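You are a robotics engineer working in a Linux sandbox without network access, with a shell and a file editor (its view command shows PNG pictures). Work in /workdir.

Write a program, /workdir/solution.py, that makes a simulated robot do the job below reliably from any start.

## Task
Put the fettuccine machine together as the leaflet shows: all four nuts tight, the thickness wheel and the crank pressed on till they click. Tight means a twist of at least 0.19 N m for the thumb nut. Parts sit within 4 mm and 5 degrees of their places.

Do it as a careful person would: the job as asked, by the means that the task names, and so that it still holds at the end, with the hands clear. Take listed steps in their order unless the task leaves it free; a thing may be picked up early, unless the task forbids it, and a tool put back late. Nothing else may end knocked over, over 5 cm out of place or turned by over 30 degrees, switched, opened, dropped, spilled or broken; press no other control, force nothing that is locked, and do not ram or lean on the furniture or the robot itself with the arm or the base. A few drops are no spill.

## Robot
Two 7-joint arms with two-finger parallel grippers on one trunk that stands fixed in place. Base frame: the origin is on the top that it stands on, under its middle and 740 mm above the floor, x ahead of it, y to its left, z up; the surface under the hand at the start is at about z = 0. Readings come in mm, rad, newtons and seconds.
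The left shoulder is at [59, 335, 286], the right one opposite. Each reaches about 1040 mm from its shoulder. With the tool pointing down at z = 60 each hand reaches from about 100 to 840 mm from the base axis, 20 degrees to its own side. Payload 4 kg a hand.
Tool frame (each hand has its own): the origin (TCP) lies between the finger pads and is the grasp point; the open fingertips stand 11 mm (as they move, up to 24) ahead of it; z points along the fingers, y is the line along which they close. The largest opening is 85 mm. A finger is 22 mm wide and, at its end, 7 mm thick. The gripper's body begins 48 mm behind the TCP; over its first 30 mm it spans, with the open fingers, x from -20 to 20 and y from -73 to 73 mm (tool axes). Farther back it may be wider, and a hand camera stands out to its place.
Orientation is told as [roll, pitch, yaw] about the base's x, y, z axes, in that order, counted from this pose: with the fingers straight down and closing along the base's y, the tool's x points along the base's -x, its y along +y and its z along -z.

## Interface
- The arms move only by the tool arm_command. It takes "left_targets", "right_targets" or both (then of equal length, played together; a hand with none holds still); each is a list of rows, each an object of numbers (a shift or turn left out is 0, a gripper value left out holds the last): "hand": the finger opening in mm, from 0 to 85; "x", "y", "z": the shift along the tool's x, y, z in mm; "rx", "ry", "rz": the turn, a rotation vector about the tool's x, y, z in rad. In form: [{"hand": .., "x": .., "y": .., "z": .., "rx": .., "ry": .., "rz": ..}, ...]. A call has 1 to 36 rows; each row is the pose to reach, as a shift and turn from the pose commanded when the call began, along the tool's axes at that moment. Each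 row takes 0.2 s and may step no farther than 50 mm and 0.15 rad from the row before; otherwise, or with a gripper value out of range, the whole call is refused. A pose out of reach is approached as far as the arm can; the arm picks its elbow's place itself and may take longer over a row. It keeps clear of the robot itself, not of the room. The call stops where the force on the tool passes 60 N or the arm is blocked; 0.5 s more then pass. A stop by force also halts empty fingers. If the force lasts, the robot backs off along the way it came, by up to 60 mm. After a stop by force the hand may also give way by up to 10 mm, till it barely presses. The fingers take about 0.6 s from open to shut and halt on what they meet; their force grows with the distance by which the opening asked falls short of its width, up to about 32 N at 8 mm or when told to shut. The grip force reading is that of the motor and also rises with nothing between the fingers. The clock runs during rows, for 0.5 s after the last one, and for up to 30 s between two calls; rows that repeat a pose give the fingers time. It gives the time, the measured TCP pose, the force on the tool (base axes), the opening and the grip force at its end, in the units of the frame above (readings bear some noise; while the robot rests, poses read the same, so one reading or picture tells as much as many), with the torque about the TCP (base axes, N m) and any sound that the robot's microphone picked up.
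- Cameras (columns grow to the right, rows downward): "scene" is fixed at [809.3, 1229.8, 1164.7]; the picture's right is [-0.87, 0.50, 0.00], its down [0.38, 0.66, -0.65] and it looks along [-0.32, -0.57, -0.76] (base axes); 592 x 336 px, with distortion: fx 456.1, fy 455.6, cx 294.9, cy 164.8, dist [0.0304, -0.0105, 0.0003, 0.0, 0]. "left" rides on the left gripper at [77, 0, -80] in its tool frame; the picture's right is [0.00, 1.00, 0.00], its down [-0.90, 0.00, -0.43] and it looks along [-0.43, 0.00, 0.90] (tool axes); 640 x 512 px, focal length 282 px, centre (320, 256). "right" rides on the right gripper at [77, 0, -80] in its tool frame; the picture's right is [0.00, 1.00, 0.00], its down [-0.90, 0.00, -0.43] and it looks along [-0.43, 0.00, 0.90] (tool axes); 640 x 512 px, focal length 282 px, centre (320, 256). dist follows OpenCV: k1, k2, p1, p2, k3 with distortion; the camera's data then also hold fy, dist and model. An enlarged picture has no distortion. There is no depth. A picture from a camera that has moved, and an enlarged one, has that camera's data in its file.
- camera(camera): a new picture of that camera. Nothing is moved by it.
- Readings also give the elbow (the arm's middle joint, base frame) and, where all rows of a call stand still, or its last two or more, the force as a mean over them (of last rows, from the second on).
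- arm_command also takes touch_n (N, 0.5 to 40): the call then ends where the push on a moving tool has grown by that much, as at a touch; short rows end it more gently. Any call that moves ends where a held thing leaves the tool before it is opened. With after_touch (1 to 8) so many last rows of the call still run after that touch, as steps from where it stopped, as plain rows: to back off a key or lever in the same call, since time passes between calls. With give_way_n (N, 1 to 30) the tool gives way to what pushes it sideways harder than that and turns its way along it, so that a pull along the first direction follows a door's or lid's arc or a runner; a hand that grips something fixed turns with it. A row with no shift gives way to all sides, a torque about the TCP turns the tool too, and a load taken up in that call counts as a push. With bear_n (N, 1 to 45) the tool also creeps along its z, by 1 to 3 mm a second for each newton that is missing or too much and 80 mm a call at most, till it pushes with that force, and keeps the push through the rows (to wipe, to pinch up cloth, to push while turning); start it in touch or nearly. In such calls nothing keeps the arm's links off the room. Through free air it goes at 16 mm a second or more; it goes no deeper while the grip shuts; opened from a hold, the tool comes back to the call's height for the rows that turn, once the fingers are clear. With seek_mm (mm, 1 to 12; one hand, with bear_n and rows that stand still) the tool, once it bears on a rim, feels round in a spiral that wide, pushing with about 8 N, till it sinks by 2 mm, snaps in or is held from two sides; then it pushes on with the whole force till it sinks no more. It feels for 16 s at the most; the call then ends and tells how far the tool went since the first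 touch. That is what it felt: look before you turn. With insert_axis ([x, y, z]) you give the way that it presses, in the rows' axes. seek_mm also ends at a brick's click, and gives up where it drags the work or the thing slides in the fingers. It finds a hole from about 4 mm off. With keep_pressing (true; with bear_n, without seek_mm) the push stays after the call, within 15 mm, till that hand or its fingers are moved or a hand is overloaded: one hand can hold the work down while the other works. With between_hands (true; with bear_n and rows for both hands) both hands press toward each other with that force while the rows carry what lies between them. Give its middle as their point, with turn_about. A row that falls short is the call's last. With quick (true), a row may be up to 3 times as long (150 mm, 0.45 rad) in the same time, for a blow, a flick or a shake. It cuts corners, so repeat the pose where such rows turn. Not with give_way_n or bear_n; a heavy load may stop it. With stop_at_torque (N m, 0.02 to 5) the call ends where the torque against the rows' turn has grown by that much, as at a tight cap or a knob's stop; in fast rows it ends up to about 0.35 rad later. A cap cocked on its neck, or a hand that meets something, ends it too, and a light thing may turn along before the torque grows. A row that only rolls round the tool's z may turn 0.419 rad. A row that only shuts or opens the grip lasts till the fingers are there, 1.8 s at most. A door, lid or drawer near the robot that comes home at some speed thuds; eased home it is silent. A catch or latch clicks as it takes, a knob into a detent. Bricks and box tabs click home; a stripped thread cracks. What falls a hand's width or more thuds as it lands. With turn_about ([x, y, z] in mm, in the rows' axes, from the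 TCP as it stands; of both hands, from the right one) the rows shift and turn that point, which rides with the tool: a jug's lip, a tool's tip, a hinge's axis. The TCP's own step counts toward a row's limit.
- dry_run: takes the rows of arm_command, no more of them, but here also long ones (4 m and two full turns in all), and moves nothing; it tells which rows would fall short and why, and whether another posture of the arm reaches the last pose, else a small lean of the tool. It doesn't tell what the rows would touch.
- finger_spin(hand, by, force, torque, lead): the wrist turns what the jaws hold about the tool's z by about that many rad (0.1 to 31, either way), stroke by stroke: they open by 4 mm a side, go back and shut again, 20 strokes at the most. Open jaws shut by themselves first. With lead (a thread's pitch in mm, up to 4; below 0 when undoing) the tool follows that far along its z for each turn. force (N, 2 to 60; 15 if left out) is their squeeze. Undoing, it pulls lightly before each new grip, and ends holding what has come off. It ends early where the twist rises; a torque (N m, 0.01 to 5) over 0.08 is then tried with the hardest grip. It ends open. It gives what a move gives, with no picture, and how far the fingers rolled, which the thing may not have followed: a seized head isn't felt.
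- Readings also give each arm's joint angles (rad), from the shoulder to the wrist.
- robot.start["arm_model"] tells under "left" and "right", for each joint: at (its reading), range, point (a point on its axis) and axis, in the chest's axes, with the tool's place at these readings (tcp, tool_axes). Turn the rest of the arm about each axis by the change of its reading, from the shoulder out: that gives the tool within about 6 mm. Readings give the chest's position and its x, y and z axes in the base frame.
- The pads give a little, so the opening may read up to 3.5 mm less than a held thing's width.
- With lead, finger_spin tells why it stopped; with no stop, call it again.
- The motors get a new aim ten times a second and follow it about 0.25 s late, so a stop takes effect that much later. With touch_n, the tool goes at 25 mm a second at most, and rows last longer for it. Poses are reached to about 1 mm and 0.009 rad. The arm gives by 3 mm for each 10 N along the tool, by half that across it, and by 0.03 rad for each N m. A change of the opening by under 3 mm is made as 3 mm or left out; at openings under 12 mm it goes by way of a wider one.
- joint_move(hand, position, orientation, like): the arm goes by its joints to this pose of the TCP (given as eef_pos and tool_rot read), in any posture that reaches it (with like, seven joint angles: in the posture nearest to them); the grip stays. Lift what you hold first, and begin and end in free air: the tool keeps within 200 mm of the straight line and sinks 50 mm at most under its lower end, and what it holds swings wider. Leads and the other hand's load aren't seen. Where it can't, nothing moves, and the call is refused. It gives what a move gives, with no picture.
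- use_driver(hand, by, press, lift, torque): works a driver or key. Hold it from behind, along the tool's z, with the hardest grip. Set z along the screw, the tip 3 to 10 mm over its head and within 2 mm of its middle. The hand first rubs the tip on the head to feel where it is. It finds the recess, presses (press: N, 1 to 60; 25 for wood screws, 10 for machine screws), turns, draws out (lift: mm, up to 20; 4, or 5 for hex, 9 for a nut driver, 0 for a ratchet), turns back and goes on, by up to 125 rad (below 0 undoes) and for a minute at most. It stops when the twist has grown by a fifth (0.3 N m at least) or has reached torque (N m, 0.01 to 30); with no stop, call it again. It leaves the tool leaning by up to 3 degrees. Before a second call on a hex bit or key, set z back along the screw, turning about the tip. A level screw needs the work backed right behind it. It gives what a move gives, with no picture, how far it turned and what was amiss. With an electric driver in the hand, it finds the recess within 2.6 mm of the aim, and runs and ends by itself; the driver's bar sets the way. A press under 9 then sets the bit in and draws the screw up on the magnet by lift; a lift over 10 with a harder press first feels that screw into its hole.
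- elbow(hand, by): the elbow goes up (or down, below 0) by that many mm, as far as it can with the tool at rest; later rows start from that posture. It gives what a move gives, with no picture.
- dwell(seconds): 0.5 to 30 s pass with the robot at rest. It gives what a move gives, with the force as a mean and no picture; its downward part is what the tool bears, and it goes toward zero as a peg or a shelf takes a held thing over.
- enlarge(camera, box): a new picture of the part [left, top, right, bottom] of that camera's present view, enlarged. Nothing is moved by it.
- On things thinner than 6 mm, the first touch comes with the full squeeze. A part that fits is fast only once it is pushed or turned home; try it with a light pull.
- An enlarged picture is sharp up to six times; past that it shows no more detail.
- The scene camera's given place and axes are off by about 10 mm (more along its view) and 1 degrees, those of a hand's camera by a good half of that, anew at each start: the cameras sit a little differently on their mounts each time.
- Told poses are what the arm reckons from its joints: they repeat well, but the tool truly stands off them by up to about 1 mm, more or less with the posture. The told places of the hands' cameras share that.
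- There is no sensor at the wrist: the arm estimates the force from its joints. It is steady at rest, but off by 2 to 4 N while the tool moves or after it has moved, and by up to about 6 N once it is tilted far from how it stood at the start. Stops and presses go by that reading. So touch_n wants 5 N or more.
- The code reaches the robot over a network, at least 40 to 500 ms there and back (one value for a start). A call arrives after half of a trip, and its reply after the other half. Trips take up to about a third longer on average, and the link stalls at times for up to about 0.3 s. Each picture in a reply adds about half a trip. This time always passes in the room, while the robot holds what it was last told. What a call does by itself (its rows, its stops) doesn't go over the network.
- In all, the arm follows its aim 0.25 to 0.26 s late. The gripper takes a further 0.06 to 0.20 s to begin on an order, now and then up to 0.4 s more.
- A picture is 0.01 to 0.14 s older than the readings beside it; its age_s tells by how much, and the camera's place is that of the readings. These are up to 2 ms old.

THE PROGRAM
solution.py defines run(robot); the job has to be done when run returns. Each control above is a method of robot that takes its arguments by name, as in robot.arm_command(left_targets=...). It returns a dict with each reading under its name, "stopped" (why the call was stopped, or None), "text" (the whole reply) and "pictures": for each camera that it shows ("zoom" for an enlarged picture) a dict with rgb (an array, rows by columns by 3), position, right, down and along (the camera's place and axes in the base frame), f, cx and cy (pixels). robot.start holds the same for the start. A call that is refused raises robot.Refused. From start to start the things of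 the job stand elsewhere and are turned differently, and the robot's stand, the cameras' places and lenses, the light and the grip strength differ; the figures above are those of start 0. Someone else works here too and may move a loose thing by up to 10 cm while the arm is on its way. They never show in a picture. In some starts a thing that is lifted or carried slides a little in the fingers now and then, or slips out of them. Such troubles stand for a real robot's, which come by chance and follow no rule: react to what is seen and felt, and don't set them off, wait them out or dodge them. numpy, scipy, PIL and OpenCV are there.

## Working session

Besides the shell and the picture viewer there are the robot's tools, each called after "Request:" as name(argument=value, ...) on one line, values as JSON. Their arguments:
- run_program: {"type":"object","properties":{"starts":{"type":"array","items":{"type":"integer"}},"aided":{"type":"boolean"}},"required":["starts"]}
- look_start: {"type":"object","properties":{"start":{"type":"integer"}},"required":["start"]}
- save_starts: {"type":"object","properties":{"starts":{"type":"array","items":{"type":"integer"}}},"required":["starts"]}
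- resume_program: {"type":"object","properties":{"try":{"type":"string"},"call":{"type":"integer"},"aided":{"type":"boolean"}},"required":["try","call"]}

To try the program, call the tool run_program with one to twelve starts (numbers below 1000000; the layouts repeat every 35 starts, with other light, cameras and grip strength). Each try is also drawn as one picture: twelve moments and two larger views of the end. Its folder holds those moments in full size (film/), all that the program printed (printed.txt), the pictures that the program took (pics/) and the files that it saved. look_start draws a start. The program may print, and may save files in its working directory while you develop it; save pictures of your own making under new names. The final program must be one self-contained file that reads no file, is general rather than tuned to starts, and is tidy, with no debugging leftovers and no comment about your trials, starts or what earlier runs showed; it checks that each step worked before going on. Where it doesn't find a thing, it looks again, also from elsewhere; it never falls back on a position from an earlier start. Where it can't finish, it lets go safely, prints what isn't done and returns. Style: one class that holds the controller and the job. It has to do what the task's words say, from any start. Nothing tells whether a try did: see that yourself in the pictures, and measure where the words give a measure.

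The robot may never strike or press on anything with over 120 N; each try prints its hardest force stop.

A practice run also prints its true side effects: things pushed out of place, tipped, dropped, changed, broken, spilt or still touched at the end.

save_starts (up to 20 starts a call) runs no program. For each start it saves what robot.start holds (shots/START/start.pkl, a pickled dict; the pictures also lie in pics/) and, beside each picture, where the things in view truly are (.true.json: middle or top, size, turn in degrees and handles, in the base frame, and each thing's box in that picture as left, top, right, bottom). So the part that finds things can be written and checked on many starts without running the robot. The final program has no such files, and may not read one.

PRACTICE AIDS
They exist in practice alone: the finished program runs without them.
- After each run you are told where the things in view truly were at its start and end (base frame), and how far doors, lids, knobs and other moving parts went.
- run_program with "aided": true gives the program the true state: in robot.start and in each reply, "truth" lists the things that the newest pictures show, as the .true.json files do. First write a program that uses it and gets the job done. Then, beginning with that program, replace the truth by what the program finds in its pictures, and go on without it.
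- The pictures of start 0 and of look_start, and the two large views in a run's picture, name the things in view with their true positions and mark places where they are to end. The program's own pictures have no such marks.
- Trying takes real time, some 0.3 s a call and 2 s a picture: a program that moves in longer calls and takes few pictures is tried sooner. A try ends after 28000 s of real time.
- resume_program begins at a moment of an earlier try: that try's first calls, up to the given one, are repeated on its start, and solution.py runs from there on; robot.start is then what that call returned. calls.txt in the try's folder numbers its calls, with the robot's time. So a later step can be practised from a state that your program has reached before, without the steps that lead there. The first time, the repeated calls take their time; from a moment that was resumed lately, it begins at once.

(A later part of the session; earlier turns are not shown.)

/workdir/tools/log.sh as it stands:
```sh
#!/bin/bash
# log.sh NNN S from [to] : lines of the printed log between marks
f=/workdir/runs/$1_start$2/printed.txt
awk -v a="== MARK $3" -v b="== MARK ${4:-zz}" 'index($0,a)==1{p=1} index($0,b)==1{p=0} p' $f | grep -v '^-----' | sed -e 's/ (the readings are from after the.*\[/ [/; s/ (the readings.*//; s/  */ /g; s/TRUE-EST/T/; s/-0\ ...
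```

Request:
run_program(starts=[211,212,218,220,222,223,224,225,226,227,228,229])

```text
start 211: the program ran to its end; ended at 2102 s after 659 calls; force stops 0; side effects: none; picture: runs/036_start211/film.png
truly, at the start (base frame, mm): pasta machine frame middle [375.0, 344.0, 75.0], turned 105.0 degrees; long grooved roller middle [359.0, 17.0, 24.0], turned 169.0 degrees; short grooved roller middle [451.0, -5.0, 24.0], turned 168.0 degrees; smooth roller middle [404.0, 1.0, 24.0], turned 168.0 degrees; smooth roller middle [311.0, 11.0, 24.0], turned 168.0 degrees; scraper comb middle [271.0, 16.0, 32.0], turned 84.0 degrees; feed chute middle [211.0, 22.0, 51.0], turned 84.0 degrees; flour dish middle [290.0, 722.0, 13.0], turned 90.0 degrees; bearing bar middle [307.0, 545.0, 11.0], turned 90.0 degrees; bearing bar middle [307.0, 600.0, 11.0], turned 90.0 degrees; thumb nut middle [430.0, 545.0, 13.0], turned 90.0 degrees; thumb nut middle [430.0, 600.0, 13.0], turned 90.0 degrees; thumb nut middle [482.0, 545.0, 13.0], turned 90.0 degrees; thumb nut middle [482.0, 600.0, 13.0], turned 90.0 degrees; thickness wheel middle [278.0, 839.0, 10.0], turned -96.0 degrees; hand crank middle [448.0, 690.0, 14.0], turned 180.0 degrees
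truly, at the end (base frame, mm): pasta machine frame middle [338.0, 343.0, 75.0], turned 90.0 degrees; long grooved roller middle [379.0, 375.0, 102.0], turned 0.0 degrees; short grooved roller middle [353.0, 364.0, 102.0], turned -1.0 degrees; smooth roller middle [297.0, 363.0, 102.0], turned -178.0 degrees; smooth roller middle [323.0, 364.0, 102.0], turned -178.0 degrees; scraper comb middle [400.0, 364.0, 110.0], turned 90.0 degrees; feed chute middle [247.0, 362.0, 141.0], turned 90.0 degrees; flour dish middle [337.0, 364.0, 21.0], turned 90.0 degrees; bearing bar middle [338.0, 451.0, 132.0], turned -90.0 degrees; bearing bar middle [338.0, 278.0, 132.0], turned 90.0 degrees; thumb nut middle [417.0, 451.0, 147.0], turned 142.0 degrees; thumb nut middle [419.0, 277.0, 147.0], turned 144.0 degrees; thumb nut middle [257.0, 450.0, 147.0], turned 143.0 degrees; thumb nut middle [259.0, 276.0, 147.0], turned 125.0 degrees; thickness wheel middle [339.0, 242.0, 135.0], turned -7.0 degrees; hand crank middle [378.0, 505.0, 67.0], turned 0.0 degrees
nk 0.65 [-1.2 -0.1  1.  -0.9 -0.2  0.4] 
The machine is put together.
                                                                                                                                                                                                                                                                                                                                                                                                                                                                                                                                                                                                                                                                                                                                                                                                                                                                                                                                                                                                                                                                                                                                                                                                                                                                                                            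                                                                                                                                                                                                                                                                                                                                                                                                                                                                                                                                                                                                                                                                                                                                                                                                                                                                                                                                                                                                                                                                                                                                                                                    
The machine is put together.

start 212: the program ran to its end; ended at 2319 s after 666 calls; force stops 0; side effects: none; picture: runs/036_start212/film.png
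truly, at the start (base frame, mm): pasta machine frame middle [392.0, 327.0, 75.0], turned -173.0 degrees; long grooved roller middle [366.0, 21.0, 24.0], turned 177.0 degrees; short grooved roller middle [460.0, 12.0, 24.0], turned 177.0 degrees; smooth roller middle [413.0, 11.0, 24.0], turned 177.0 degrees; smooth roller middle [319.0, 8.0, 24.0], turned 177.0 degrees; scraper comb middle [279.0, 7.0, 32.0], turned 92.0 degrees; feed chute middle [219.0, 5.0, 51.0], turned 92.0 degrees; flour dish middle [290.0, 722.0, 13.0], turned 90.0 degrees; bearing bar middle [307.0, 545.0, 11.0], turned 90.0 degrees; bearing bar middle [307.0, 600.0, 11.0], turned 90.0 degrees; thumb nut middle [430.0, 545.0, 13.0], turned 90.0 degrees; thumb nut middle [430.0, 600.0, 13.0], turned 90.0 degrees; thumb nut middle [482.0, 545.0, 13.0], turned 90.0 degrees; thumb nut middle [482.0, 600.0, 13.0], turned 90.0 degrees; thickness wheel middle [386.0, 839.0, 10.0], turned 82.0 degrees; hand crank middle [448.0, 690.0, 14.0], turned 180.0 degrees
truly, at the end (base frame, mm): pasta machine frame middle [330.0, 335.0, 75.0], turned 94.0 degrees; long grooved roller middle [369.0, 369.0, 102.0], turned 4.0 degrees; short grooved roller middle [344.0, 356.0, 102.0], turned 3.0 degrees; smooth roller middle [287.0, 353.0, 102.0], turned -175.0 degrees; smooth roller middle [314.0, 355.0, 102.0], turned -176.0 degrees; scraper comb middle [390.0, 360.0, 110.0], turned 94.0 degrees; feed chute middle [238.0, 350.0, 141.0], turned 94.0 degrees; flour dish middle [329.0, 355.0, 21.0], turned 94.0 degrees; bearing bar middle [333.0, 269.0, 132.0], turned 94.0 degrees; bearing bar middle [324.0, 442.0, 132.0], turned 94.0 degrees; thumb nut middle [254.0, 264.0, 147.0], turned 123.0 degrees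; thumb nut middle [243.0, 437.0, 147.0], turned 139.0 degrees; thumb nut middle [414.0, 274.0, 147.0], turned 121.0 degrees; thumb nut middle [403.0, 447.0, 147.0], turned 139.0 degrees; thickness wheel middle [336.0, 234.0, 135.0], turned 175.0 degrees; hand crank middle [361.0, 499.0, 67.0], turned 3.0 degrees
nk 0.60 [-1.2  0.   1.3 -0.6 -0.   0.1] 
The machine is put together.
                                                                                                                                                                                                                                                                                                                                                                                                                                                                                                                                                                                                                                                                                                                                                                                                                                                                                                                                                                                                                                                                                                                                                                                                                                                                                                                                                                                                                                                                                                                                                                                                                                                                                                                                                                                                                                                                                                                                                                                                                                                                                               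                                                                                                                                                                                                                                                                                                                                                                                                 
The machine is put together.

start 218: the program ran to its end; ended at 2194 s after 664 calls; force stops 0; side effects: none; picture: runs/036_start218/film.png
truly, at the start (base frame, mm): pasta machine frame middle [340.0, 343.0, 75.0], turned -12.0 degrees; long grooved roller middle [359.0, 35.0, 24.0], turned 175.0 degrees; short grooved roller middle [453.0, 21.0, 24.0], turned 174.0 degrees; smooth roller middle [406.0, 22.0, 24.0], turned 174.0 degrees; smooth roller middle [312.0, 24.0, 24.0], turned 174.0 degrees; scraper comb middle [272.0, 25.0, 32.0], turned 89.0 degrees; feed chute middle [211.0, 26.0, 51.0], turned 89.0 degrees; flour dish middle [290.0, 722.0, 13.0], turned 90.0 degrees; bearing bar middle [307.0, 545.0, 11.0], turned 90.0 degrees; bearing bar middle [307.0, 600.0, 11.0], turned 90.0 degrees; thumb nut middle [430.0, 545.0, 13.0], turned 90.0 degrees; thumb nut middle [430.0, 600.0, 13.0], turned 90.0 degrees; thumb nut middle [482.0, 545.0, 13.0], turned 90.0 degrees; thumb nut middle [482.0, 600.0, 13.0], turned 90.0 degrees; thickness wheel middle [494.0, 833.0, 10.0], turned 127.0 degrees; hand crank middle [448.0, 690.0, 14.0], turned 180.0 degrees
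truly, at the end (base frame, mm): pasta machine frame middle [347.0, 348.0, 75.0], turned 84.0 degrees; long grooved roller middle [391.0, 375.0, 102.0], turned -6.0 degrees; short grooved roller middle [364.0, 367.0, 102.0], turned -7.0 degrees; smooth roller middle [308.0, 373.0, 102.0], turned 176.0 degrees; smooth roller middle [335.0, 371.0, 102.0], turned 176.0 degrees; scraper comb middle [411.0, 363.0, 110.0], turned 85.0 degrees; feed chute middle [259.0, 378.0, 141.0], turned 84.0 degrees; flour dish middle [350.0, 369.0, 21.0], turned 84.0 degrees; bearing bar middle [342.0, 282.0, 132.0], turned -96.0 degrees; bearing bar middle [358.0, 455.0, 132.0], turned 84.0 degrees; thumb nut middle [438.0, 448.0, 147.0], turned 139.0 degrees; thumb nut middle [421.0, 274.0, 147.0], turned 141.0 degrees; thumb nut middle [278.0, 463.0, 147.0], turned 140.0 degrees; thumb nut middle [261.0, 290.0, 147.0], turned 141.0 degrees; thickness wheel middle [338.0, 247.0, 135.0], turned -147.0 degrees; hand crank middle [404.0, 505.0, 67.0], turned 175.0 degrees
 machine is put together.
                                                                                                                                                                                                                                                                                                                                                                                                                                                                                                                                                                                                                                                                                                                                                                                                                                                                                                                                                                                                                                                                                                                                                                                                                                                                                                                                                     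                                                                                                                                                                                                                                                                                                                                                                                                                                                                                                                                                                                                                                                                                                                                                                                                                                                                                                                                                                                                                                                                                                                                           
bearing bar: it is no longer where it was | The machine is put together.

start 220: the program ran to its end; ended at 4322 s after 1023 calls; force stops 0; side effects: pm tray a is still touched; picture: runs/036_start220/film.png
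truly, at the start (base frame, mm): pasta machine frame middle [266.0, 337.0, 75.0], turned 113.0 degrees; long grooved roller middle [274.0, 7.0, 24.0], turned 169.0 degrees; short grooved roller middle [366.0, -16.0, 24.0], turned 168.0 degrees; smooth roller middle [319.0, -10.0, 24.0], turned 168.0 degrees; smooth roller middle [226.0, 1.0, 24.0], turned 168.0 degrees; scraper comb middle [186.0, 6.0, 32.0], turned 83.0 degrees; feed chute middle [126.0, 13.0, 51.0], turned 83.0 degrees; flour dish middle [179.0, 712.0, 13.0], turned -172.0 degrees; bearing bar middle [207.0, 545.0, 11.0], turned 90.0 degrees; bearing bar middle [207.0, 600.0, 11.0], turned 90.0 degrees; thumb nut middle [330.0, 545.0, 13.0], turned 90.0 degrees; thumb nut middle [330.0, 600.0, 13.0], turned 90.0 degrees; thumb nut middle [382.0, 545.0, 13.0], turned 90.0 degrees; thumb nut middle [382.0, 600.0, 13.0], turned 90.0 degrees; thickness wheel middle [370.0, 765.0, 14.0], turned 90.0 degrees; hand crank middle [348.0, 690.0, 14.0], turned 180.0 degrees
truly, at the end (base frame, mm): pasta machine frame middle [330.0, 338.0, 75.0], turned 95.0 degrees; long grooved roller middle [368.0, 373.0, 102.0], turned -174.0 degrees; short grooved roller middle [343.0, 360.0, 102.0], turned 4.0 degrees; smooth roller middle [287.0, 354.0, 102.0], turned -175.0 degrees; smooth roller middle [313.0, 356.0, 102.0], turned -175.0 degrees; scraper comb middle [390.0, 362.0, 110.0], turned 95.0 degrees; feed chute middle [150.0, 712.0, 22.0], turned -89.0 degrees; flour dish middle [328.0, 357.0, 21.0], turned -85.0 degrees; bearing bar middle [336.0, 272.0, 132.0], turned 95.0 degrees; bearing bar middle [321.0, 445.0, 132.0], turned 95.0 degrees; thumb nut middle [415.0, 278.0, 147.0], turned -123.0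 degrees; thumb nut middle [241.0, 439.0, 147.0], turned 132.0 degrees; thumb nut middle [255.0, 265.0, 147.0], turned 80.0 degrees; thumb nut middle [401.0, 452.0, 147.0], turned 145.0 degrees; thickness wheel middle [338.0, 237.0, 135.0], turned -160.0 degrees; hand crank middle [348.0, 690.0, 14.0], turned 180.0 degrees
                                                                                                                                                                                                                                                                                                                                                                                                                                                                                                                                                                                                                                                                                                                                                                                                                                                                                                                                                                                                                                                                                                                                                                                                                                                                                                                                                                                                                                                                                                                                                                                                                                                                                                                                                                                                                                                                                                                                                                                                                                                                     
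comb: it does not go in | comb: it does not go in | comb: it does not go in | comb: it does not go in | comb: it does not go in | comb: it does not go in | thumb nut: it is no longer where it was | feed chute: it has turned in the fingers | feed chute: it is no longer where it was | feed chute: it is no longer where it was | feed chute: it is no longer where it was | feed chute: it is no longer where it was | Stopped: the feed chute is not to be seen where it can be taken. | Not fitted: feed chute, crank

start 222: the program ran to its end; ended at 2367 s after 781 calls; force stops 0; side effects: none; picture: runs/036_start222/film.png
truly, at the start (base frame, mm): pasta machine frame middle [363.0, 366.0, 75.0], turned -16.0 degrees; long grooved roller middle [378.0, 29.0, 24.0], turned 176.0 degrees; short grooved roller middle [472.0, 18.0, 24.0], turned 176.0 degrees; smooth roller middle [425.0, 18.0, 24.0], turned 176.0 degrees; smooth roller middle [331.0, 17.0, 24.0], turned 176.0 degrees; scraper comb middle [291.0, 16.0, 32.0], turned 91.0 degrees; feed chute middle [230.0, 16.0, 51.0], turned 91.0 degrees; flour dish middle [276.0, 726.0, 13.0], turned -94.0 degrees; bearing bar middle [307.0, 545.0, 11.0], turned 90.0 degrees; bearing bar middle [307.0, 600.0, 11.0], turned 90.0 degrees; thumb nut middle [430.0, 545.0, 13.0], turned 90.0 degrees; thumb nut middle [430.0, 600.0, 13.0], turned 90.0 degrees; thumb nut middle [482.0, 545.0, 13.0], turned 90.0 degrees; thumb nut middle [482.0, 600.0, 13.0], turned 90.0 degrees; thickness wheel middle [445.0, 869.0, 10.0], turned -36.0 degrees; hand crank middle [448.0, 690.0, 14.0], turned 180.0 degrees
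truly, at the end (base frame, mm): pasta machine frame middle [345.0, 315.0, 75.0], turned 86.0 degrees; long grooved roller middle [388.0, 344.0, 102.0], turned -4.0 degrees; short grooved roller middle [361.0, 335.0, 102.0], turned -4.0 degrees; smooth roller middle [305.0, 338.0, 102.0], turned 177.0 degrees; smooth roller middle [331.0, 336.0, 102.0], turned 177.0 degrees; scraper comb middle [408.0, 332.0, 110.0], turned 86.0 degrees; feed chute middle [255.0, 341.0, 141.0], turned 86.0 degrees; flour dish middle [346.0, 335.0, 21.0], turned -94.0 degrees; bearing bar middle [340.0, 249.0, 132.0], turned -94.0 degrees; bearing bar middle [353.0, 423.0, 132.0], turned 86.0 degrees; thumb nut middle [432.0, 417.0, 147.0], turned 136.0 degrees; thumb nut middle [420.0, 244.0, 147.0], turned 137.0 degrees; thumb nut middle [272.0, 428.0, 147.0], turned 136.0 degrees; thumb nut middle [261.0, 254.0, 147.0], turned 136.0 degrees; thickness wheel middle [338.0, 214.0, 135.0], turned 32.0 degrees; hand crank middle [396.0, 474.0, 67.0], turned -12.0 degrees
                                                                                                                                                                                                                                                                                                                                                                                                                                                                                                                                                                                                                                                                                                                                                                                                                                                                                                                                                                                                                                                                                                                                                                                                                                                                                                                                                                                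                                                                                                                                                                                                                                                                                                                                                                                                                                                                                                                                                                                                                                                                                                                                                                                                                                                       
bearing bar: it slipped out of the fingers |    [572] SOUND ['heard: thud'] | thickness wheel: it slipped out of the fingers | thickness wheel: the fingers do not get at it | thickness wheel: the fingers do not get at it | thickness wheel: the fingers do not get at it | thickness wheel: the fingers do not get at it | The machine is put together.

start 223: the program ran to its end; ended at 2252 s after 681 calls; force stops 0; side effects: none; picture: runs/036_start223/film.png
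truly, at the start (base frame, mm): pasta machine frame middle [332.0, 386.0, 75.0], turned -4.0 degrees; long grooved roller middle [381.0, 42.0, 24.0], turned 180.0 degrees; short grooved roller middle [476.0, 32.0, 24.0], turned 179.0 degrees; smooth roller middle [429.0, 31.0, 24.0], turned 179.0 degrees; smooth roller middle [335.0, 29.0, 24.0], turned 179.0 degrees; scraper comb middle [296.0, 28.0, 32.0], turned 91.0 degrees; feed chute middle [259.0, 82.0, 30.0], turned -86.0 degrees; flour dish middle [290.0, 722.0, 13.0], turned 90.0 degrees; bearing bar middle [307.0, 545.0, 11.0], turned 90.0 degrees; bearing bar middle [307.0, 600.0, 11.0], turned 90.0 degrees; thumb nut middle [430.0, 545.0, 13.0], turned 90.0 degrees; thumb nut middle [430.0, 600.0, 13.0], turned 90.0 degrees; thumb nut middle [482.0, 545.0, 13.0], turned 90.0 degrees; thumb nut middle [482.0, 600.0, 13.0], turned 90.0 degrees; thickness wheel middle [375.0, 834.0, 10.0], turned 123.0 degrees; hand crank middle [448.0, 690.0, 14.0], turned 180.0 degrees
truly, at the end (base frame, mm): pasta machine frame middle [350.0, 343.0, 75.0], turned 84.0 degrees; long grooved roller middle [394.0, 370.0, 102.0], turned -6.0 degrees; short grooved roller middle [367.0, 362.0, 102.0], turned -7.0 degrees; smooth roller middle [311.0, 369.0, 102.0], turned 175.0 degrees; smooth roller middle [337.0, 365.0, 102.0], turned 174.0 degrees; scraper comb middle [414.0, 359.0, 110.0], turned 84.0 degrees; feed chute middle [261.0, 372.0, 141.0], turned 84.0 degrees; flour dish middle [352.0, 363.0, 21.0], turned 84.0 degrees; bearing bar middle [342.0, 277.0, 132.0], turned 84.0 degrees; bearing bar middle [361.0, 450.0, 132.0], turned 84.0 degrees; thumb nut middle [440.0, 442.0, 147.0], turned 135.0 degrees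; thumb nut middle [423.0, 269.0, 147.0], turned 137.0 degrees; thumb nut middle [281.0, 459.0, 147.0], turned 106.0 degrees; thumb nut middle [264.0, 286.0, 147.0], turned 121.0 degrees; thickness wheel middle [340.0, 243.0, 135.0], turned -151.0 degrees; hand crank middle [407.0, 500.0, 67.0], turned -24.0 degrees
nk 0.39 [-0.6 -0.  -0.3 -0.1  1.8 -0. ] 
The machine is put together.
                                                                                                                                                                                                                                                                                                                                                                                                                                                                                                                                                                                                                                                                                                                                                                                                                                                                                                                                                                                                                                                                                                                                                                                                                                                                                                                                                                                                                                                                                                                                                                                                                                                                                                                                                                                                                                                                                                                                                                                                                                                                                            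                                                                                                                                                                                                                                                                                                                                                                                                    
The machine is put together.

start 224: the program ran to its end; ended at 3611 s after 896 calls; force stops 0; side effects: pm tray a is still touched; picture: runs/036_start224/film.png
truly, at the start (base frame, mm): pasta machine frame middle [297.0, 340.0, 75.0], turned 126.0 degrees; long grooved roller middle [284.0, 22.0, 24.0], turned 174.0 degrees; short grooved roller middle [378.0, 8.0, 24.0], turned 173.0 degrees; smooth roller middle [331.0, 9.0, 24.0], turned 173.0 degrees; smooth roller middle [237.0, 11.0, 24.0], turned 173.0 degrees; scraper comb middle [197.0, 12.0, 32.0], turned 88.0 degrees; feed chute middle [136.0, 14.0, 51.0], turned 88.0 degrees; flour dish middle [190.0, 722.0, 13.0], turned 90.0 degrees; bearing bar middle [207.0, 545.0, 11.0], turned 90.0 degrees; bearing bar middle [207.0, 600.0, 11.0], turned 90.0 degrees; thumb nut middle [330.0, 545.0, 13.0], turned 90.0 degrees; thumb nut middle [330.0, 600.0, 13.0], turned 90.0 degrees; thumb nut middle [382.0, 545.0, 13.0], turned 90.0 degrees; thumb nut middle [382.0, 600.0, 13.0], turned 90.0 degrees; thickness wheel middle [279.0, 839.0, 10.0], turned 86.0 degrees; hand crank middle [348.0, 690.0, 14.0], turned 180.0 degrees
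truly, at the end (base frame, mm): pasta machine frame middle [334.0, 341.0, 75.0], turned 93.0 degrees; long grooved roller middle [374.0, 376.0, 102.0], turned -177.0 degrees; short grooved roller middle [349.0, 363.0, 102.0], turned 2.0 degrees; smooth roller middle [293.0, 360.0, 102.0], turned -177.0 degrees; smooth roller middle [319.0, 361.0, 102.0], turned -177.0 degrees; scraper comb middle [395.0, 365.0, 110.0], turned 92.0 degrees; feed chute middle [160.0, 723.0, 22.0], turned -91.0 degrees; flour dish middle [333.0, 362.0, 21.0], turned -87.0 degrees; bearing bar middle [338.0, 275.0, 132.0], turned 93.0 degrees; bearing bar middle [330.0, 449.0, 132.0], turned 93.0 degrees; thumb nut middle [250.0, 445.0, 147.0], turned 135.0 degrees; thumb nut middle [417.0, 279.0, 147.0], turned 147.0 degrees; thumb nut middle [258.0, 271.0, 147.0], turned 101.0 degrees; thumb nut middle [409.0, 453.0, 147.0], turned 145.0 degrees; thickness wheel middle [339.0, 240.0, 135.0], turned 179.0 degrees; hand crank middle [348.0, 690.0, 14.0], turned 180.0 degrees
                                                                                                                                                                                                                                                                                                                                                                                                                                                                                                                                                                                                                                                                                                                                                                                                                                                                                                                                                                                                                                                                                                                                                                                                                                                                                                                                                                             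                                                                                                                                                                                                                                                                                                                                                                                                                                                                                                                                                                                                                                                                                                                                                
bearing bar: the fingers did not close on it as meant | feed chute: it has turned in the fingers | feed chute: it is no longer where it was | feed chute: it is no longer where it was | feed chute: it is no longer where it was | feed chute: it is no longer where it was | feed chute: it is no longer where it was | feed chute: it is no longer where it was | Stopped: the feed chute is not to be seen where it can be taken. | Not fitted: feed chute, crank

start 225: the program ran to its end; ended at 2232 s after 698 calls; force stops 0; side effects: none; picture: runs/036_start225/film.png
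truly, at the start (base frame, mm): pasta machine frame middle [271.0, 342.0, 75.0], turned 165.0 degrees; long grooved roller middle [387.0, 23.0, 24.0], turned 162.0 degrees; short grooved roller middle [476.0, -11.0, 24.0], turned 161.0 degrees; smooth roller middle [430.0, 0.0, 24.0], turned 161.0 degrees; smooth roller middle [339.0, 23.0, 24.0], turned 161.0 degrees; scraper comb middle [300.0, 33.0, 32.0], turned 76.0 degrees; feed chute middle [241.0, 47.0, 51.0], turned 76.0 degrees; flour dish middle [290.0, 722.0, 13.0], turned 90.0 degrees; bearing bar middle [307.0, 545.0, 11.0], turned 90.0 degrees; bearing bar middle [307.0, 600.0, 11.0], turned 90.0 degrees; thumb nut middle [430.0, 545.0, 13.0], turned 90.0 degrees; thumb nut middle [430.0, 600.0, 13.0], turned 90.0 degrees; thumb nut middle [482.0, 545.0, 13.0], turned 90.0 degrees; thumb nut middle [482.0, 600.0, 13.0], turned 90.0 degrees; thickness wheel middle [484.0, 779.0, 14.0], turned 102.0 degrees; hand crank middle [448.0, 690.0, 14.0], turned 180.0 degrees
truly, at the end (base frame, mm): pasta machine frame middle [328.0, 352.0, 75.0], turned 96.0 degrees; long grooved roller middle [365.0, 389.0, 102.0], turned 6.0 degrees; short grooved roller middle [340.0, 375.0, 102.0], turned 6.0 degrees; smooth roller middle [311.0, 371.0, 102.0], turned -173.0 degrees; smooth roller middle [285.0, 368.0, 102.0], turned -173.0 degrees; scraper comb middle [387.0, 380.0, 110.0], turned 96.0 degrees; feed chute middle [235.0, 363.0, 141.0], turned 96.0 degrees; flour dish middle [326.0, 372.0, 21.0], turned 96.0 degrees; bearing bar middle [317.0, 459.0, 132.0], turned -84.0 degrees; bearing bar middle [335.0, 287.0, 132.0], turned 96.0 degrees; thumb nut middle [396.0, 468.0, 147.0], turned 133.0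 degrees; thumb nut middle [414.0, 295.0, 147.0], turned 151.0 degrees; thumb nut middle [237.0, 451.0, 147.0], turned 141.0 degrees; thumb nut middle [255.0, 278.0, 147.0], turned 139.0 degrees; thickness wheel middle [338.0, 252.0, 135.0], turned -160.0 degrees; hand crank middle [352.0, 519.0, 67.0], turned 6.0 degrees
nk 0.64 [-0.9  0.4  0.9 -2.3  0.   0.5] 
The machine is put together.
                                                                                                                                                                                                                                                                                                                                                                                                                                                                                                                                                                                                                                                                                                                                                                                                                                                                                                                                                                                                                                                                                                                                                                                                                                                                                                                                                                                                                                                                                                                                                                                                                                                                                                                                                                                                                                                                                                                                                                                                                                                                                      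                                                                                                                                                                                                                                                                                                                                                                                                          
The machine is put together.

start 226: the program ran to its end; ended at 2523 s after 767 calls; force stops 0; side effects: none; picture: runs/036_start226/film.png
truly, at the start (base frame, mm): pasta machine frame middle [351.0, 347.0, 75.0], turned 173.0 degrees; long grooved roller middle [385.0, 36.0, 24.0], turned -177.0 degrees; short grooved roller middle [480.0, 37.0, 24.0], turned -177.0 degrees; smooth roller middle [434.0, 30.0, 24.0], turned -177.0 degrees; smooth roller middle [340.0, 18.0, 24.0], turned -177.0 degrees; scraper comb middle [301.0, 13.0, 32.0], turned 98.0 degrees; feed chute middle [241.0, 5.0, 51.0], turned 98.0 degrees; flour dish middle [290.0, 722.0, 13.0], turned 90.0 degrees; bearing bar middle [307.0, 545.0, 11.0], turned 90.0 degrees; bearing bar middle [307.0, 600.0, 11.0], turned 90.0 degrees; thumb nut middle [430.0, 545.0, 13.0], turned 90.0 degrees; thumb nut middle [430.0, 600.0, 13.0], turned 90.0 degrees; thumb nut middle [482.0, 545.0, 13.0], turned 90.0 degrees; thumb nut middle [482.0, 600.0, 13.0], turned 90.0 degrees; thickness wheel middle [439.0, 832.0, 10.0], turned 120.0 degrees; hand crank middle [448.0, 690.0, 14.0], turned 180.0 degrees
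truly, at the end (base frame, mm): pasta machine frame middle [325.0, 307.0, 75.0], turned 97.0 degrees; long grooved roller middle [362.0, 343.0, 102.0], turned -173.0 degrees; short grooved roller middle [338.0, 330.0, 102.0], turned 6.0 degrees; smooth roller middle [282.0, 324.0, 102.0], turned -171.0 degrees; smooth roller middle [308.0, 327.0, 102.0], turned -172.0 degrees; scraper comb middle [385.0, 336.0, 110.0], turned 97.0 degrees; feed chute middle [232.0, 316.0, 141.0], turned 97.0 degrees; flour dish middle [323.0, 329.0, 21.0], turned 97.0 degrees; bearing bar middle [333.0, 242.0, 132.0], turned -83.0 degrees; bearing bar middle [311.0, 413.0, 132.0], turned 97.0 degrees; thumb nut middle [254.0, 232.0, 147.0], turned 152.0 degrees; thumb nut middle [233.0, 405.0, 147.0], turned 153.0 degrees; thumb nut middle [413.0, 252.0, 147.0], turned 153.0 degrees; thumb nut middle [391.0, 424.0, 147.0], turned 140.0 degrees; thickness wheel middle [338.0, 207.0, 135.0], turned -144.0 degrees; hand crank middle [347.0, 473.0, 67.0], turned 7.0 degrees
                                                                                                                                                                                                                                                                                                                                                                                                                                                                                                                                                                                                                                                                                                                                                                                                                                                                                                                                                                                                                                                                                                                                                                                                                                                                                                                                                                              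                                                                                                                                                                                                                                                                                                                                                                                                                                                                                                                                                                                                                                                                                                                                                                                                                                                                                                                                                                                                                                                                                                                
   [619] SOUND ['heard: thud'] | crank: it slipped out of the fingers | The machine is put together.

start 227: the program ran to its end; ended at 2249 s after 700 calls; force stops 0; side effects: none; picture: runs/036_start227/film.png
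truly, at the start (base frame, mm): pasta machine frame middle [390.0, 340.0, 75.0], turned -110.0 degrees; long grooved roller middle [361.0, 19.0, 24.0], turned 176.0 degrees; short grooved roller middle [455.0, 7.0, 24.0], turned 175.0 degrees; smooth roller middle [408.0, 7.0, 24.0], turned 175.0 degrees; smooth roller middle [314.0, 7.0, 24.0], turned 175.0 degrees; scraper comb middle [274.0, 7.0, 32.0], turned 90.0 degrees; feed chute middle [213.0, 7.0, 51.0], turned 90.0 degrees; flour dish middle [287.0, 723.0, 13.0], turned 91.0 degrees; bearing bar middle [307.0, 546.0, 11.0], turned 91.0 degrees; bearing bar middle [306.0, 601.0, 11.0], turned 91.0 degrees; thumb nut middle [430.0, 548.0, 13.0], turned 91.0 degrees; thumb nut middle [429.0, 603.0, 13.0], turned 91.0 degrees; thumb nut middle [482.0, 548.0, 13.0], turned 91.0 degrees; thumb nut middle [481.0, 603.0, 13.0], turned 91.0 degrees; thickness wheel middle [393.0, 775.0, 14.0], turned -173.0 degrees; hand crank middle [446.0, 693.0, 14.0], turned -179.0 degrees
truly, at the end (base frame, mm): pasta machine frame middle [334.0, 310.0, 75.0], turned 92.0 degrees; long grooved roller middle [374.0, 343.0, 102.0], turned 2.0 degrees; short grooved roller middle [348.0, 331.0, 102.0], turned 1.0 degrees; smooth roller middle [292.0, 330.0, 102.0], turned -176.0 degrees; smooth roller middle [318.0, 330.0, 102.0], turned -176.0 degrees; scraper comb middle [395.0, 334.0, 110.0], turned 93.0 degrees; feed chute middle [242.0, 327.0, 141.0], turned 92.0 degrees; flour dish middle [335.0, 330.0, 21.0], turned 92.0 degrees; bearing bar middle [330.0, 418.0, 132.0], turned 92.0 degrees; bearing bar middle [337.0, 243.0, 132.0], turned 92.0 degrees; thumb nut middle [410.0, 421.0, 147.0], turned 148.0 degrees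; thumb nut middle [417.0, 247.0, 147.0], turned 136.0 degrees; thumb nut middle [250.0, 414.0, 147.0], turned 167.0 degrees; thumb nut middle [257.0, 240.0, 147.0], turned 147.0 degrees; thickness wheel middle [339.0, 209.0, 135.0], turned -79.0 degrees; hand crank middle [368.0, 473.0, 67.0], turned 1.0 degrees
nk 0.54 [-1.2  0.1  1.1 -0.5 -0.1  0.1] 
The machine is put together.
                                                                                                                                                                                                                                                                                                                                                                                                                                                                                                                                                                                                                                                                                                                                                                                                                                                                                                                                                                                                                                                                                                                                                                                                                                                                                                                                                                                                                                                                                                                                                                                                                                                                                                                                                                                                                                                                                                                                                                                                                                                                                               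                                                                                                                                                                                                                                                                                                                                                                                                 
The machine is put together.

start 228: the program ran to its end; ended at 2250 s after 709 calls; force stops 0; side effects: none; picture: runs/036_start228/film.png
truly, at the start (base frame, mm): pasta machine frame middle [326.0, 376.0, 75.0], turned 13.0 degrees; long grooved roller middle [379.0, 24.0, 24.0], turned 166.0 degrees; short grooved roller middle [470.0, -3.0, 24.0], turned 165.0 degrees; smooth roller middle [424.0, 5.0, 24.0], turned 165.0 degrees; smooth roller middle [331.0, 20.0, 24.0], turned 165.0 degrees; scraper comb middle [292.0, 27.0, 32.0], turned 81.0 degrees; feed chute middle [232.0, 37.0, 51.0], turned 81.0 degrees; flour dish middle [290.0, 722.0, 13.0], turned 90.0 degrees; bearing bar middle [307.0, 545.0, 11.0], turned 90.0 degrees; bearing bar middle [307.0, 600.0, 11.0], turned 90.0 degrees; thumb nut middle [430.0, 545.0, 13.0], turned 90.0 degrees; thumb nut middle [430.0, 600.0, 13.0], turned 90.0 degrees; thumb nut middle [482.0, 545.0, 13.0], turned 90.0 degrees; thumb nut middle [482.0, 600.0, 13.0], turned 90.0 degrees; thickness wheel middle [407.0, 775.0, 14.0], turned 46.0 degrees; hand crank middle [448.0, 690.0, 14.0], turned 180.0 degrees
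truly, at the end (base frame, mm): pasta machine frame middle [344.0, 347.0, 75.0], turned 88.0 degrees; long grooved roller middle [386.0, 378.0, 102.0], turned -2.0 degrees; short grooved roller middle [360.0, 368.0, 102.0], turned 179.0 degrees; smooth roller middle [304.0, 370.0, 102.0], turned 180.0 degrees; smooth roller middle [330.0, 370.0, 102.0], turned 180.0 degrees; scraper comb middle [407.0, 366.0, 110.0], turned 88.0 degrees; feed chute middle [254.0, 372.0, 141.0], turned 88.0 degrees; flour dish middle [345.0, 368.0, 21.0], turned 88.0 degrees; bearing bar middle [347.0, 456.0, 132.0], turned 88.0 degrees; bearing bar middle [342.0, 282.0, 132.0], turned 88.0 degrees; thumb nut middle [428.0, 453.0, 147.0], turned 107.0 degrees; thumb nut middle [422.0, 279.0, 147.0], turned 154.0 degrees; thumb nut middle [268.0, 458.0, 147.0], turned 134.0 degrees; thumb nut middle [262.0, 284.0, 147.0], turned 141.0 degrees; thickness wheel middle [341.0, 247.0, 135.0], turned 134.0 degrees; hand crank middle [390.0, 508.0, 67.0], turned 179.0 degrees
                                                                                                                                                                                                                                                                                                                                                                                                                                                                                                                                                                                                                                                                                                                                                                                                                                                                                                                                                                                                                                                                                                                                                                                                                                                                                                                                                                                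                                                                                                                                                                                                                                                                                                                                                                                                                                                                                                                                                                                                                                                                                                                                                                                                                                                                                                                                                                                                                                                                                               
flour dish: it is no longer where it was | flour dish: it slipped out of the fingers | The machine is put together.

start 229: the program ran to its end; ended at 2364 s after 699 calls; force stops 0; side effects: none; picture: runs/036_start229/film.png
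truly, at the start (base frame, mm): pasta machine frame middle [435.0, 350.0, 75.0], turned -106.0 degrees; long grooved roller middle [357.0, 43.0, 24.0], turned 178.0 degrees; short grooved roller middle [451.0, 35.0, 24.0], turned 177.0 degrees; smooth roller middle [405.0, 33.0, 24.0], turned 177.0 degrees; smooth roller middle [311.0, 29.0, 24.0], turned 177.0 degrees; scraper comb middle [271.0, 28.0, 32.0], turned 92.0 degrees; feed chute middle [210.0, 25.0, 51.0], turned 92.0 degrees; flour dish middle [290.0, 722.0, 13.0], turned 90.0 degrees; bearing bar middle [307.0, 545.0, 11.0], turned 90.0 degrees; bearing bar middle [307.0, 600.0, 11.0], turned 90.0 degrees; thumb nut middle [430.0, 545.0, 13.0], turned 90.0 degrees; thumb nut middle [430.0, 600.0, 13.0], turned 90.0 degrees; thumb nut middle [482.0, 545.0, 13.0], turned 90.0 degrees; thumb nut middle [482.0, 600.0, 13.0], turned 90.0 degrees; thickness wheel middle [511.0, 830.0, 10.0], turned 156.0 degrees; hand crank middle [448.0, 690.0, 14.0], turned 180.0 degrees
truly, at the end (base frame, mm): pasta machine frame middle [337.0, 347.0, 75.0], turned 91.0 degrees; long grooved roller middle [377.0, 379.0, 102.0], turned 1.0 degrees; short grooved roller middle [351.0, 367.0, 102.0], turned 1.0 degrees; smooth roller middle [295.0, 367.0, 102.0], turned -178.0 degrees; smooth roller middle [322.0, 367.0, 102.0], turned -179.0 degrees; scraper comb middle [398.0, 370.0, 110.0], turned 91.0 degrees; feed chute middle [245.0, 366.0, 141.0], turned 91.0 degrees; flour dish middle [337.0, 368.0, 21.0], turned 91.0 degrees; bearing bar middle [337.0, 280.0, 132.0], turned -89.0 degrees; bearing bar middle [335.0, 454.0, 132.0], turned 91.0 degrees; thumb nut middle [415.0, 456.0, 147.0], turned 137.0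 degrees; thumb nut middle [418.0, 282.0, 147.0], turned 126.0 degrees; thumb nut middle [255.0, 453.0, 147.0], turned 138.0 degrees; thumb nut middle [258.0, 279.0, 147.0], turned 137.0 degrees; thickness wheel middle [338.0, 246.0, 135.0], turned 158.0 degrees; hand crank middle [375.0, 510.0, 67.0], turned -177.0 degrees
nk 0.56 [-0.9 -0.1  0.7 -0.1 -0.1  0.5] 
The machine is put together.
                                                                                                                                                                                                                                                                                                                                                                                                                                                                                                                                                                                                                                                                                                                                                                                                                                                                                                                                                                                                                                                                                                                                                                                                                                                                                                                                                                                                                                                                                                                                                                                                                                                                                                                                                                                                                                                                                                                                                                                                                                                                                    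                                                                                                                                                                                                                                                                                                                                                                                                            
The machine is put together.
```

```bash
cd /workdir; tools/log.sh 036 220 13 | head -60; tools/log.sh 036 224 13 | head -40; ls -l --time-style=full-iso runs/036_*/printed.txt | cut -c30-
```

```text
== MARK 13 feed chute call 724 t 2605.9
 v115 spot feed chute 0.70 [156.2 9.5 6.5] [-1.5 -1.3 83.7] 
 hover [ 0.4 0 1. 0 0 0.2] z 7.5 ['0.64', '0.63']
 v118 hand 0.28 [-1.6 1.5 -1.5 0.1 1.5 1.1] NOM 
 [750] feel left 66.8 put_down [0.9, 0.2, 3.0]
feed chute: it has turned in the fingers
 v119 spot feed chute 0.44 [192.4 712.6 1.8] [-44. -45.1 83. ] 
 hover [-0.2 0.4 -0.2 0 0.1 -0.1] z 1.4 ['0.44', '0.23']
feed chute: it is no longer where it was
 v121 spot feed chute 0.36 [191. 711.5 0.9] [-44. -45.1 83. ] 
 hover [ 0.6 0.3 -0.2 0 0.3 -0.2] z 0.6 ['0.35', '0.18']
feed chute: it is no longer where it was
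 v123 spot feed chute 0.22 [136.1 721. 8.2] [-11.8 11.8 -89.3] 
 v124 spot feed chute 0.20 [179.7 773.8 5.1] [ -0.7 65.5 -166.4] 
 v125 spot feed chute 0.11 [181.4 631.7 16.8] [-28.9 2.9 -11.2] 
 v126 spot feed chute 0.27 [407.4 736.9 4.1] [-33.5 -33.8 85.8] 
 v127 spot feed chute 0.19 [318.2 975.6 5.9] [-14.1 6.2 -47.4] 
 v128 spot feed chute 0.21 [337.3 435.6 17.6] [ -2.5 84.5 -155.6] 
 v129 spot feed chute 0.00 [220 300 0.] [0 0 0.] 
 v130 spot feed chute 0.31 [354.2 265.5 135.8] [-57. -2.7 4.9] 
 v131 spot feed chute 0.30 [346.5 265.7 142.5] [-1.8 -0.1 5.6] 
 v132 spot feed chute 0.00 [420 300 0.] [0 0 0.] 
 v133 spot feed chute 0.20 [350.2 148.3 4.2] [-44.3 -44.6 82.2] 
 v134 spot feed chute 0.15 [401.6 33.4 3.1] [-57. -0.5 0.8] 
 v135 spot feed chute 0.18 [242.9 -81.7 4.7] [ 1.7 -1. -5.6] 
 v136 spot feed chute 0.18 [318.7 -29.8 5. ] [-55.6 -52.2 74.5] 
 v137 spot feed chute 0.35 [195. 733.9 8.2] [-1.4 -1.4 91.3] 
 hover [ 0.4 -0.1 0.5 0 0 0 ] z 8.7 ['0.35', '0.08']
feed chute: it is no longer where it was
 v139 spot feed chute 0.24 [172.3 710.2 3.8] [-44. -45.1 83. ] 
 v140 spot feed chute 0.22 [196. 736.4 5.6] [-45.1 -43.3 79.7] 
 v141 spot feed chute 0.12 [182.5 629.6 17.3] [-28.9 2.6 -10.2] 
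 v142 spot feed chute 0.26 [407.4 736.6 4.1] [-33.6 -33.7 85.6] 
 v143 spot feed chute 0.21 [177.3 770.4 5.7] [ -5.9 -82.4 151.7] 
 v144 spot feed chute 0.16 [339.4 438.9 17.4] [ -1.8 43.9 -169.8] 
 v145 spot feed chute 0.12 [313.9 979.8 5.9] [-27.2 12.4 -48.1] 
 v146 spot feed chute 0.31 [354. 265.7 135.4] [-57. -2.7 4.9] 
 v147 spot feed chute 0.31 [359.3 265.7 140.7] [-70 -3.1 4.4] 
 v148 spot feed chute 0.00 [220 300 0.] [0 0 0.] 
 v149 spot feed chute 0.00 [420 300 0.] [0 0 0.] 
 v150 spot feed chute 0.18 [177.9 161.8 6.4] [-1.8 0.1 -7.8] 
 v151 spot feed chute 0.00 [420 100 0.] [0 0 0.] 
 v152 spot feed chute 0.18 [245. -81. 4.9] [ 2. -0.9 -5.6] 
 v153 spot feed chute 0.20 [354.5 -56.8 5.9] [-53.9 -55.1 78.7] 
 v154 spot feed chute 0.33 [195.1 727.7 9.4] [-1.4 -1.4 91.3] 
 hover [-0.5 -0.3 1.8 0 0 0 ] z 11.2 ['0.33', '0.08']
feed chute: it is no longer where it was
 v156 spot feed chute 0.24 [136.1 712.6 8.7] [-11.8 11.7 -89.1] 
 v157 spot feed chute 0.34 [172.6 712.4 2.9] [-53.8 -55.2 78.8] 
 v158 spot feed chute 0.20 [148.2 702.4 5.9] [ -1.4 1.4 -88.7] 
 v159 spot feed chute 0.14 [184.2 632. 17.4] [-28.9 2.1 -8.1] 
 v160 spot feed chute 0.26 [407.5 736.6 4.1] [-33.5 -33.8 85.7] 
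 v161 spot feed chute 0.23 [177. 774.2 6.3] [ -0.6 65.6 -166.6] 
 v162 spot feed chute 0.18 [326.7 433.1 17.4] [ -3.6 83.8 -154.4] 
 v163 spot feed chute 0.18 [318.8 975.5 6.5] [-14.1 6.2 -47.2] 
 v164 spot feed chute 0.29 [356.2 266.5 138.7] [-57. -2.6 4.9] 
 v165 spot feed chute 0.00 [220 300 0.] [0 0 0.] 
 v166 spot feed chute 0.00 [420 300 0.] [0 0 0.] 
 v167 spot feed chute 0.17 [349. 149.5 7.6] [-54.4 -54.3 77.5] 
 v168 spot feed chute 0.00 [420 100 0.] [0 0 0.] 
== MARK 13 feed chute call 579 t 2043.8
 v089 spot feed chute 0.66 [164.8 13.4 6.4] [-1.4 -1.4 88.9] 
 hover [-0.5 -0.2 1.3 0 0 0 ] z 7.7 ['0.57', '0.48']
 v092 hand 0.20 [-0.5 -0.8 -0.8 -0.1 0.3 -0.2] NOM 
 [605] feel left 64.9 put_down [-0.2, -0.5, -1.5]
feed chute: it has turned in the fingers
 v093 spot feed chute 0.39 [201.2 740 -0.3] [-1.4 -1.4 90.2] 
 hover [-0.1 -0.6 0.9 0 0 0.2] z 0.6 ['0.38', '0.11']
feed chute: it is no longer where it was
 v095 spot feed chute 0.40 [200.3 723.2 -0.8] [-1.4 -1.4 89.9] 
 hover [0 -0.4 1.1 0 0 -0.1] z 0.3 ['0.37', '0.15']
feed chute: it is no longer where it was
 v097 spot feed chute 0.42 [201.1 723.5 1.7] [-1.4 -1.4 90 ] 
 hover [-0.1 -0.2 0.5 0 0 -0.1] z 2.2 ['0.39', '0.11']
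feed chute: it is no longer where it was
 v099 spot feed chute 0.31 [184.1 723.7 5. ] [-54.3 -54.3 77.6] 
 v100 spot feed chute 0.29 [187.3 721.5 14.9] [-54.4 -54.3 77.6] 
 v101 spot feed chute 0.36 [211.7 727.5 16.1] [-36.5 -35.4 84.8] 
 hover [ 0.1 6.1 -2.8 3. -0.8 -0.2] z 9.8 ['0.27', '0.25']
feed chute: it is no longer where it was
 v103 spot feed chute 0.31 [186.3 723.9 6.2] [-54.3 -54.3 77.6] 
 v104 spot feed chute 0.35 [207.5 714.2 13.5] [-11.8 -11.8 89.7] 
 v105 spot feed chute 0.28 [186.8 724.1 6.6] [-54.3 -54.3 77.6] 
 v106 spot feed chute 0.24 [145.5 726.7 3.6] [-11.8 11.8 -89.7] 
 v107 spot feed chute 0.16 [304.4 434.3 17.6] [ -9. 67.7 -166. ] 
 v108 spot feed chute 0.32 [204.4 767.2 6.5] [-1.4 -1.4 90.2] 
 v109 spot feed chute 0.24 [143.6 738. 4.6] [-11.7 11.9 -90.7] 
 v110 spot feed chute 0.24 [316.4 734.8 2.9] [-33.8 33.4 -84.7] 
 v111 spot feed chute 0.16 [337.4 437.7 17.1] [ -0.7 -85.5 157.5] 
 v112 spot feed chute 0.16 [320.5 974.2 5.7] [-14.1 6.3 -47.5] 
 v113 spot feed chute 0.00 [220 300 0.] [0 0 0.] 
 v114 spot feed chute 0.33 [347.1 460.5 138.1] [ -2.5 84.5 -155.6] 
 v115 spot feed chute 0.25 [353.9 460.5 141.7] [ -3.3 101.5 -144.9] 
 v116 spot feed chute 0.00 [420 300 0.] [0 0 0.] 
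 v117 spot feed chute 0.16 [268.4 167.7 5.9] [ -0.1 -2.8 176.6] 
 v118 spot feed chute 0.13 [346.6 92.2 6. ] [-11.8 -11.6 88.5] 
 v119 spot feed chute 0.18 [346.3 -3. 5. ] [-11.9 -11.6 88.4] 
 v120 spot feed chute 0.19 [ 531.5 -211.1 4. ] [-43. -0.1 0.3] 
 v121 spot feed chute 0.35 [214.8 721.5 10.9] [-33.7 -33.5 85.1] 
 hover [ 1.5 0.5 -0.7 -3. 0.4 0.6] z 10.0 ['0.32', '0.30']
7 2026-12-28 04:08:54.302582185 +0000 runs/036_start211/printed.txt
2 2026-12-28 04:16:14.226714690 +0000 runs/036_start212/printed.txt
7 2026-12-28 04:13:27.246569928 +0000 runs/036_start218/printed.txt
7 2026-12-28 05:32:30.514356913 +0000 runs/036_start220/printed.txt
3 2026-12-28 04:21:03.210549451 +0000 runs/036_start222/printed.txt
6 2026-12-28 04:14:55.910565946 +0000 runs/036_start223/printed.txt
8 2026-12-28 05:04:26.646432533 +0000 runs/036_start224/printed.txt
5 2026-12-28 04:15:23.786564694 +0000 runs/036_start225/printed.txt
2 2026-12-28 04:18:42.818555756 +0000 runs/036_start226/printed.txt
7 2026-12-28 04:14:12.402567900 +0000 runs/036_start227/printed.txt
8 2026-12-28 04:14:49.782566221 +0000 runs/036_start228/printed.txt
4 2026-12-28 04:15:14.326565119 +0000 runs/036_start229/printed.txt
```

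```bash
cd /workdir; tools/log.sh 036 220 05 06 | head -70; tail -3 runs/036_start220/calls.txt | cut -c1-250;  tail -3 runs/036_start224/calls.txt | cut -c1-250
```

```text
== MARK 05 comb call 214 t 537.6
 v040 spot comb 0.49 [187.3 6.8 18.5] [ 0 0 83.7] 
 hover [-0.1 0.4 -0.7 0 0 -0.1] z 17.8 ['0.48', '0.72']
 v043 hand 0.68 [ 0.1 0.2 0.3 0.2 -0.2 0.3] NOM 
 v044 hand 0.69 [ 0.1 0.4 0.1 0.1 -0.4 0.4] NOM 
 [243] feel left 9.6 lower [0.6, 0.8, -0.9]
comb: it does not go in
 v045 found frame [329.1 360.4] 95.4
 v046 hand 0.68 [-1.6 -0.2 -2.7 -0.3 4.4 0.6] NOM 
 v046 frame True [-1.7 0.4 0 0 ]
 v047 hand 0.56 [-1.7 -0.2 -2.5 -1.3 4.4 0.3] NOM 
 [258] feel left 5.5 lower [1.5, -0.7, 3.0]
comb: it does not go in
 v048 found frame [328.9 360.2] 95.4
 v049 hand 0.47 [-5.5 0.2 -8. -0.5 13.8 0.6] NOM 
 v049 frame True [-1.5 0.1 -0.1 -0.1]
 v050 hand 0.51 [-1.5 -0.2 0.4 -1.3 4.4 0.2] NOM 
 [272] feel left 8.2 lower [0.8, -0.5, 2.1]
comb: it does not go in
 v051 found frame [328.7 360.4] 95.4
 [281] feel left 4.3 put_down [1.4, 1.4, 0.1]
 v052 spot comb 0.49 [186.8 5.4 18.3] [ 0 0 83.8] 
 hover [0 0.5 -0.9 0 0 -0.1] z 17.4 ['0.48', '0.70']
 v055 hand 0.72 [ 0.1 -0.2 0.4 -0.5 -0.4 0.3] NOM 
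 v055 frame True [-1.9 -0.1 0 0 ]
 v056 hand 0.68 [ 0.2 0.1 0.2 0.1 -0.7 0.2] NOM 
 [313] feel left 7.9 lower [0.0, 1.1, 2.5]
comb: it does not go in
 v057 found frame [328.9 360.5] 95.5
 v058 hand 0.49 [-0.1 0.4 0.1 0 0.1 0.4] NOM 
 v058 frame True [-1.7 0.6 0 -0.1]
 v059 hand 0.46 [ 0.1 -0.2 0.5 -1.2 -0.1 0.1] NOM 
 [327] feel left 8.4 lower [1.7, 1.3, 4.1]
comb: it does not go in
 v060 found frame [328.8 360.3] 95.4
 v061 hand 0.54 [0 0 0.2 -0.6 0.2 0.2] NOM 
 v061 frame True [-1.7 0.3 0 0 ]
 v062 hand 0.52 [-0.1 0.4 -0.1 0.2 0.2 0.1] NOM 
 [341] feel left 10.4 lower [-0.2, 1.8, 1.2]
comb: it does not go in
 v063 found frame [329. 360.6] 95.4
 [352] feel left 3.2 put_down [1.3, -1.3, 8.2]
 v064 spot comb 0.50 [186.9 4.6 18.5] [ 0 0 84.1] 
 hover [0 0 0.1 0 0 -0.1] z 18.6 ['0.50', '0.69']
 v067 hand 0.66 [-0.3 0.2 -0.1 0 0.6 0.4] NOM 
 v067 frame True [-2.1 0.4 -0.2 0 ]
 v068 hand 0.60 [-0.2 0 -0.1 -0.6 0.5 0.4] NOM 
 v069 inspect comb 0.66 [-1.2 0.2 0.4 -0.4 -0.2 -0.1] 
1019 4293.9 s enlarge
1020 4320.5 s arm_command
1021 4321.8 s arm_command
894 3594.6 s enlarge
895 3609.7 s arm_command
896 3610.9 s arm_command
```

```bash
cd /workdir; cat tools/off.py; cat tools/montage.py; python3 tools/montage.py tmp/m.png 3 600 runs/036_start220/v116*.png runs/036_start220/v117*.png runs/036_start220/v118*.png runs/036_start224/v090*.png runs/036_start224/v091*.png runs/036_start224/v092*.png; ls runs/036_start224/v09[0-3]*
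```

```text
exec(open('/workdir/tools/dv.py').read())
import time
src=open('src/g_control.py').read()+open('src/h_job.py').read(); exec(src)
P={p.name:p for p in list(globals().values()) if isinstance(p,Part)}
def A_of(v,d):
    A=Assembler.__new__(Assembler); A.frame=d['frame']; A.built=[(P[n],s) for n,s in d['built']]; A.part=P.get(d['part']); A.held=d['held']; A.doubts=[]; A.fallen=[]; A.taken=d.get('held0'); return A
U=np.array([1,1,1,1/DEG,1/DEG,1/DEG]); np.set_printoptions(precision=1)
def L(f):
    v,d=loadp(f); return v._replace(cover=moved(finger_shape(d['opening']),v.tool).solids),d
import sys, cv2, numpy as np
def montage(files,out,cols=3,w=None,labels=None):
    ims=[cv2.imread(f) if isinstance(f,str) else f for f in files]
    if w: ims=[cv2.resize(i,(w,int(i.shape[0]*w/i.shape[1])),interpolation=cv2.INTER_AREA if w<i.shape[1] else cv2.INTER_CUBIC) for i in ims]
    H=max(i.shape[0] for i in ims); W=max(i.shape[1] for i in ims)
    rows=(len(ims)+cols-1)//cols
    M=np.zeros((rows*H,cols*W,3),np.uint8)
    for k,i in enumerate(ims):
        M[k//cols*H:k//cols*H+i.shape[0],k%cols*W:k%cols*W+i.shape[1]]=i
        t=labels[k] if labels else (files[k][-32:] if isinstance(files[k],str) else str(k))
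        cv2.putText(M,t,(k%cols*W+3,k//cols*H+14),0,0.45,(0,255,0),1)
    cv2.imwrite(out,M)
if __name__=='__main__':
    montage(sys.argv[4:],sys.argv[1],int(sys.argv[2]),int(sys.argv[3]) or None)
runs/036_start224/v090_pick.pkl
runs/036_start224/v090_pick.png
runs/036_start224/v091_grips_true.pkl
runs/036_start224/v091_grips_true.png
runs/036_start224/v092_aim.pkl
runs/036_start224/v092_aim.png
runs/036_start224/v093_find.pkl
runs/036_start224/v093_find.png
```

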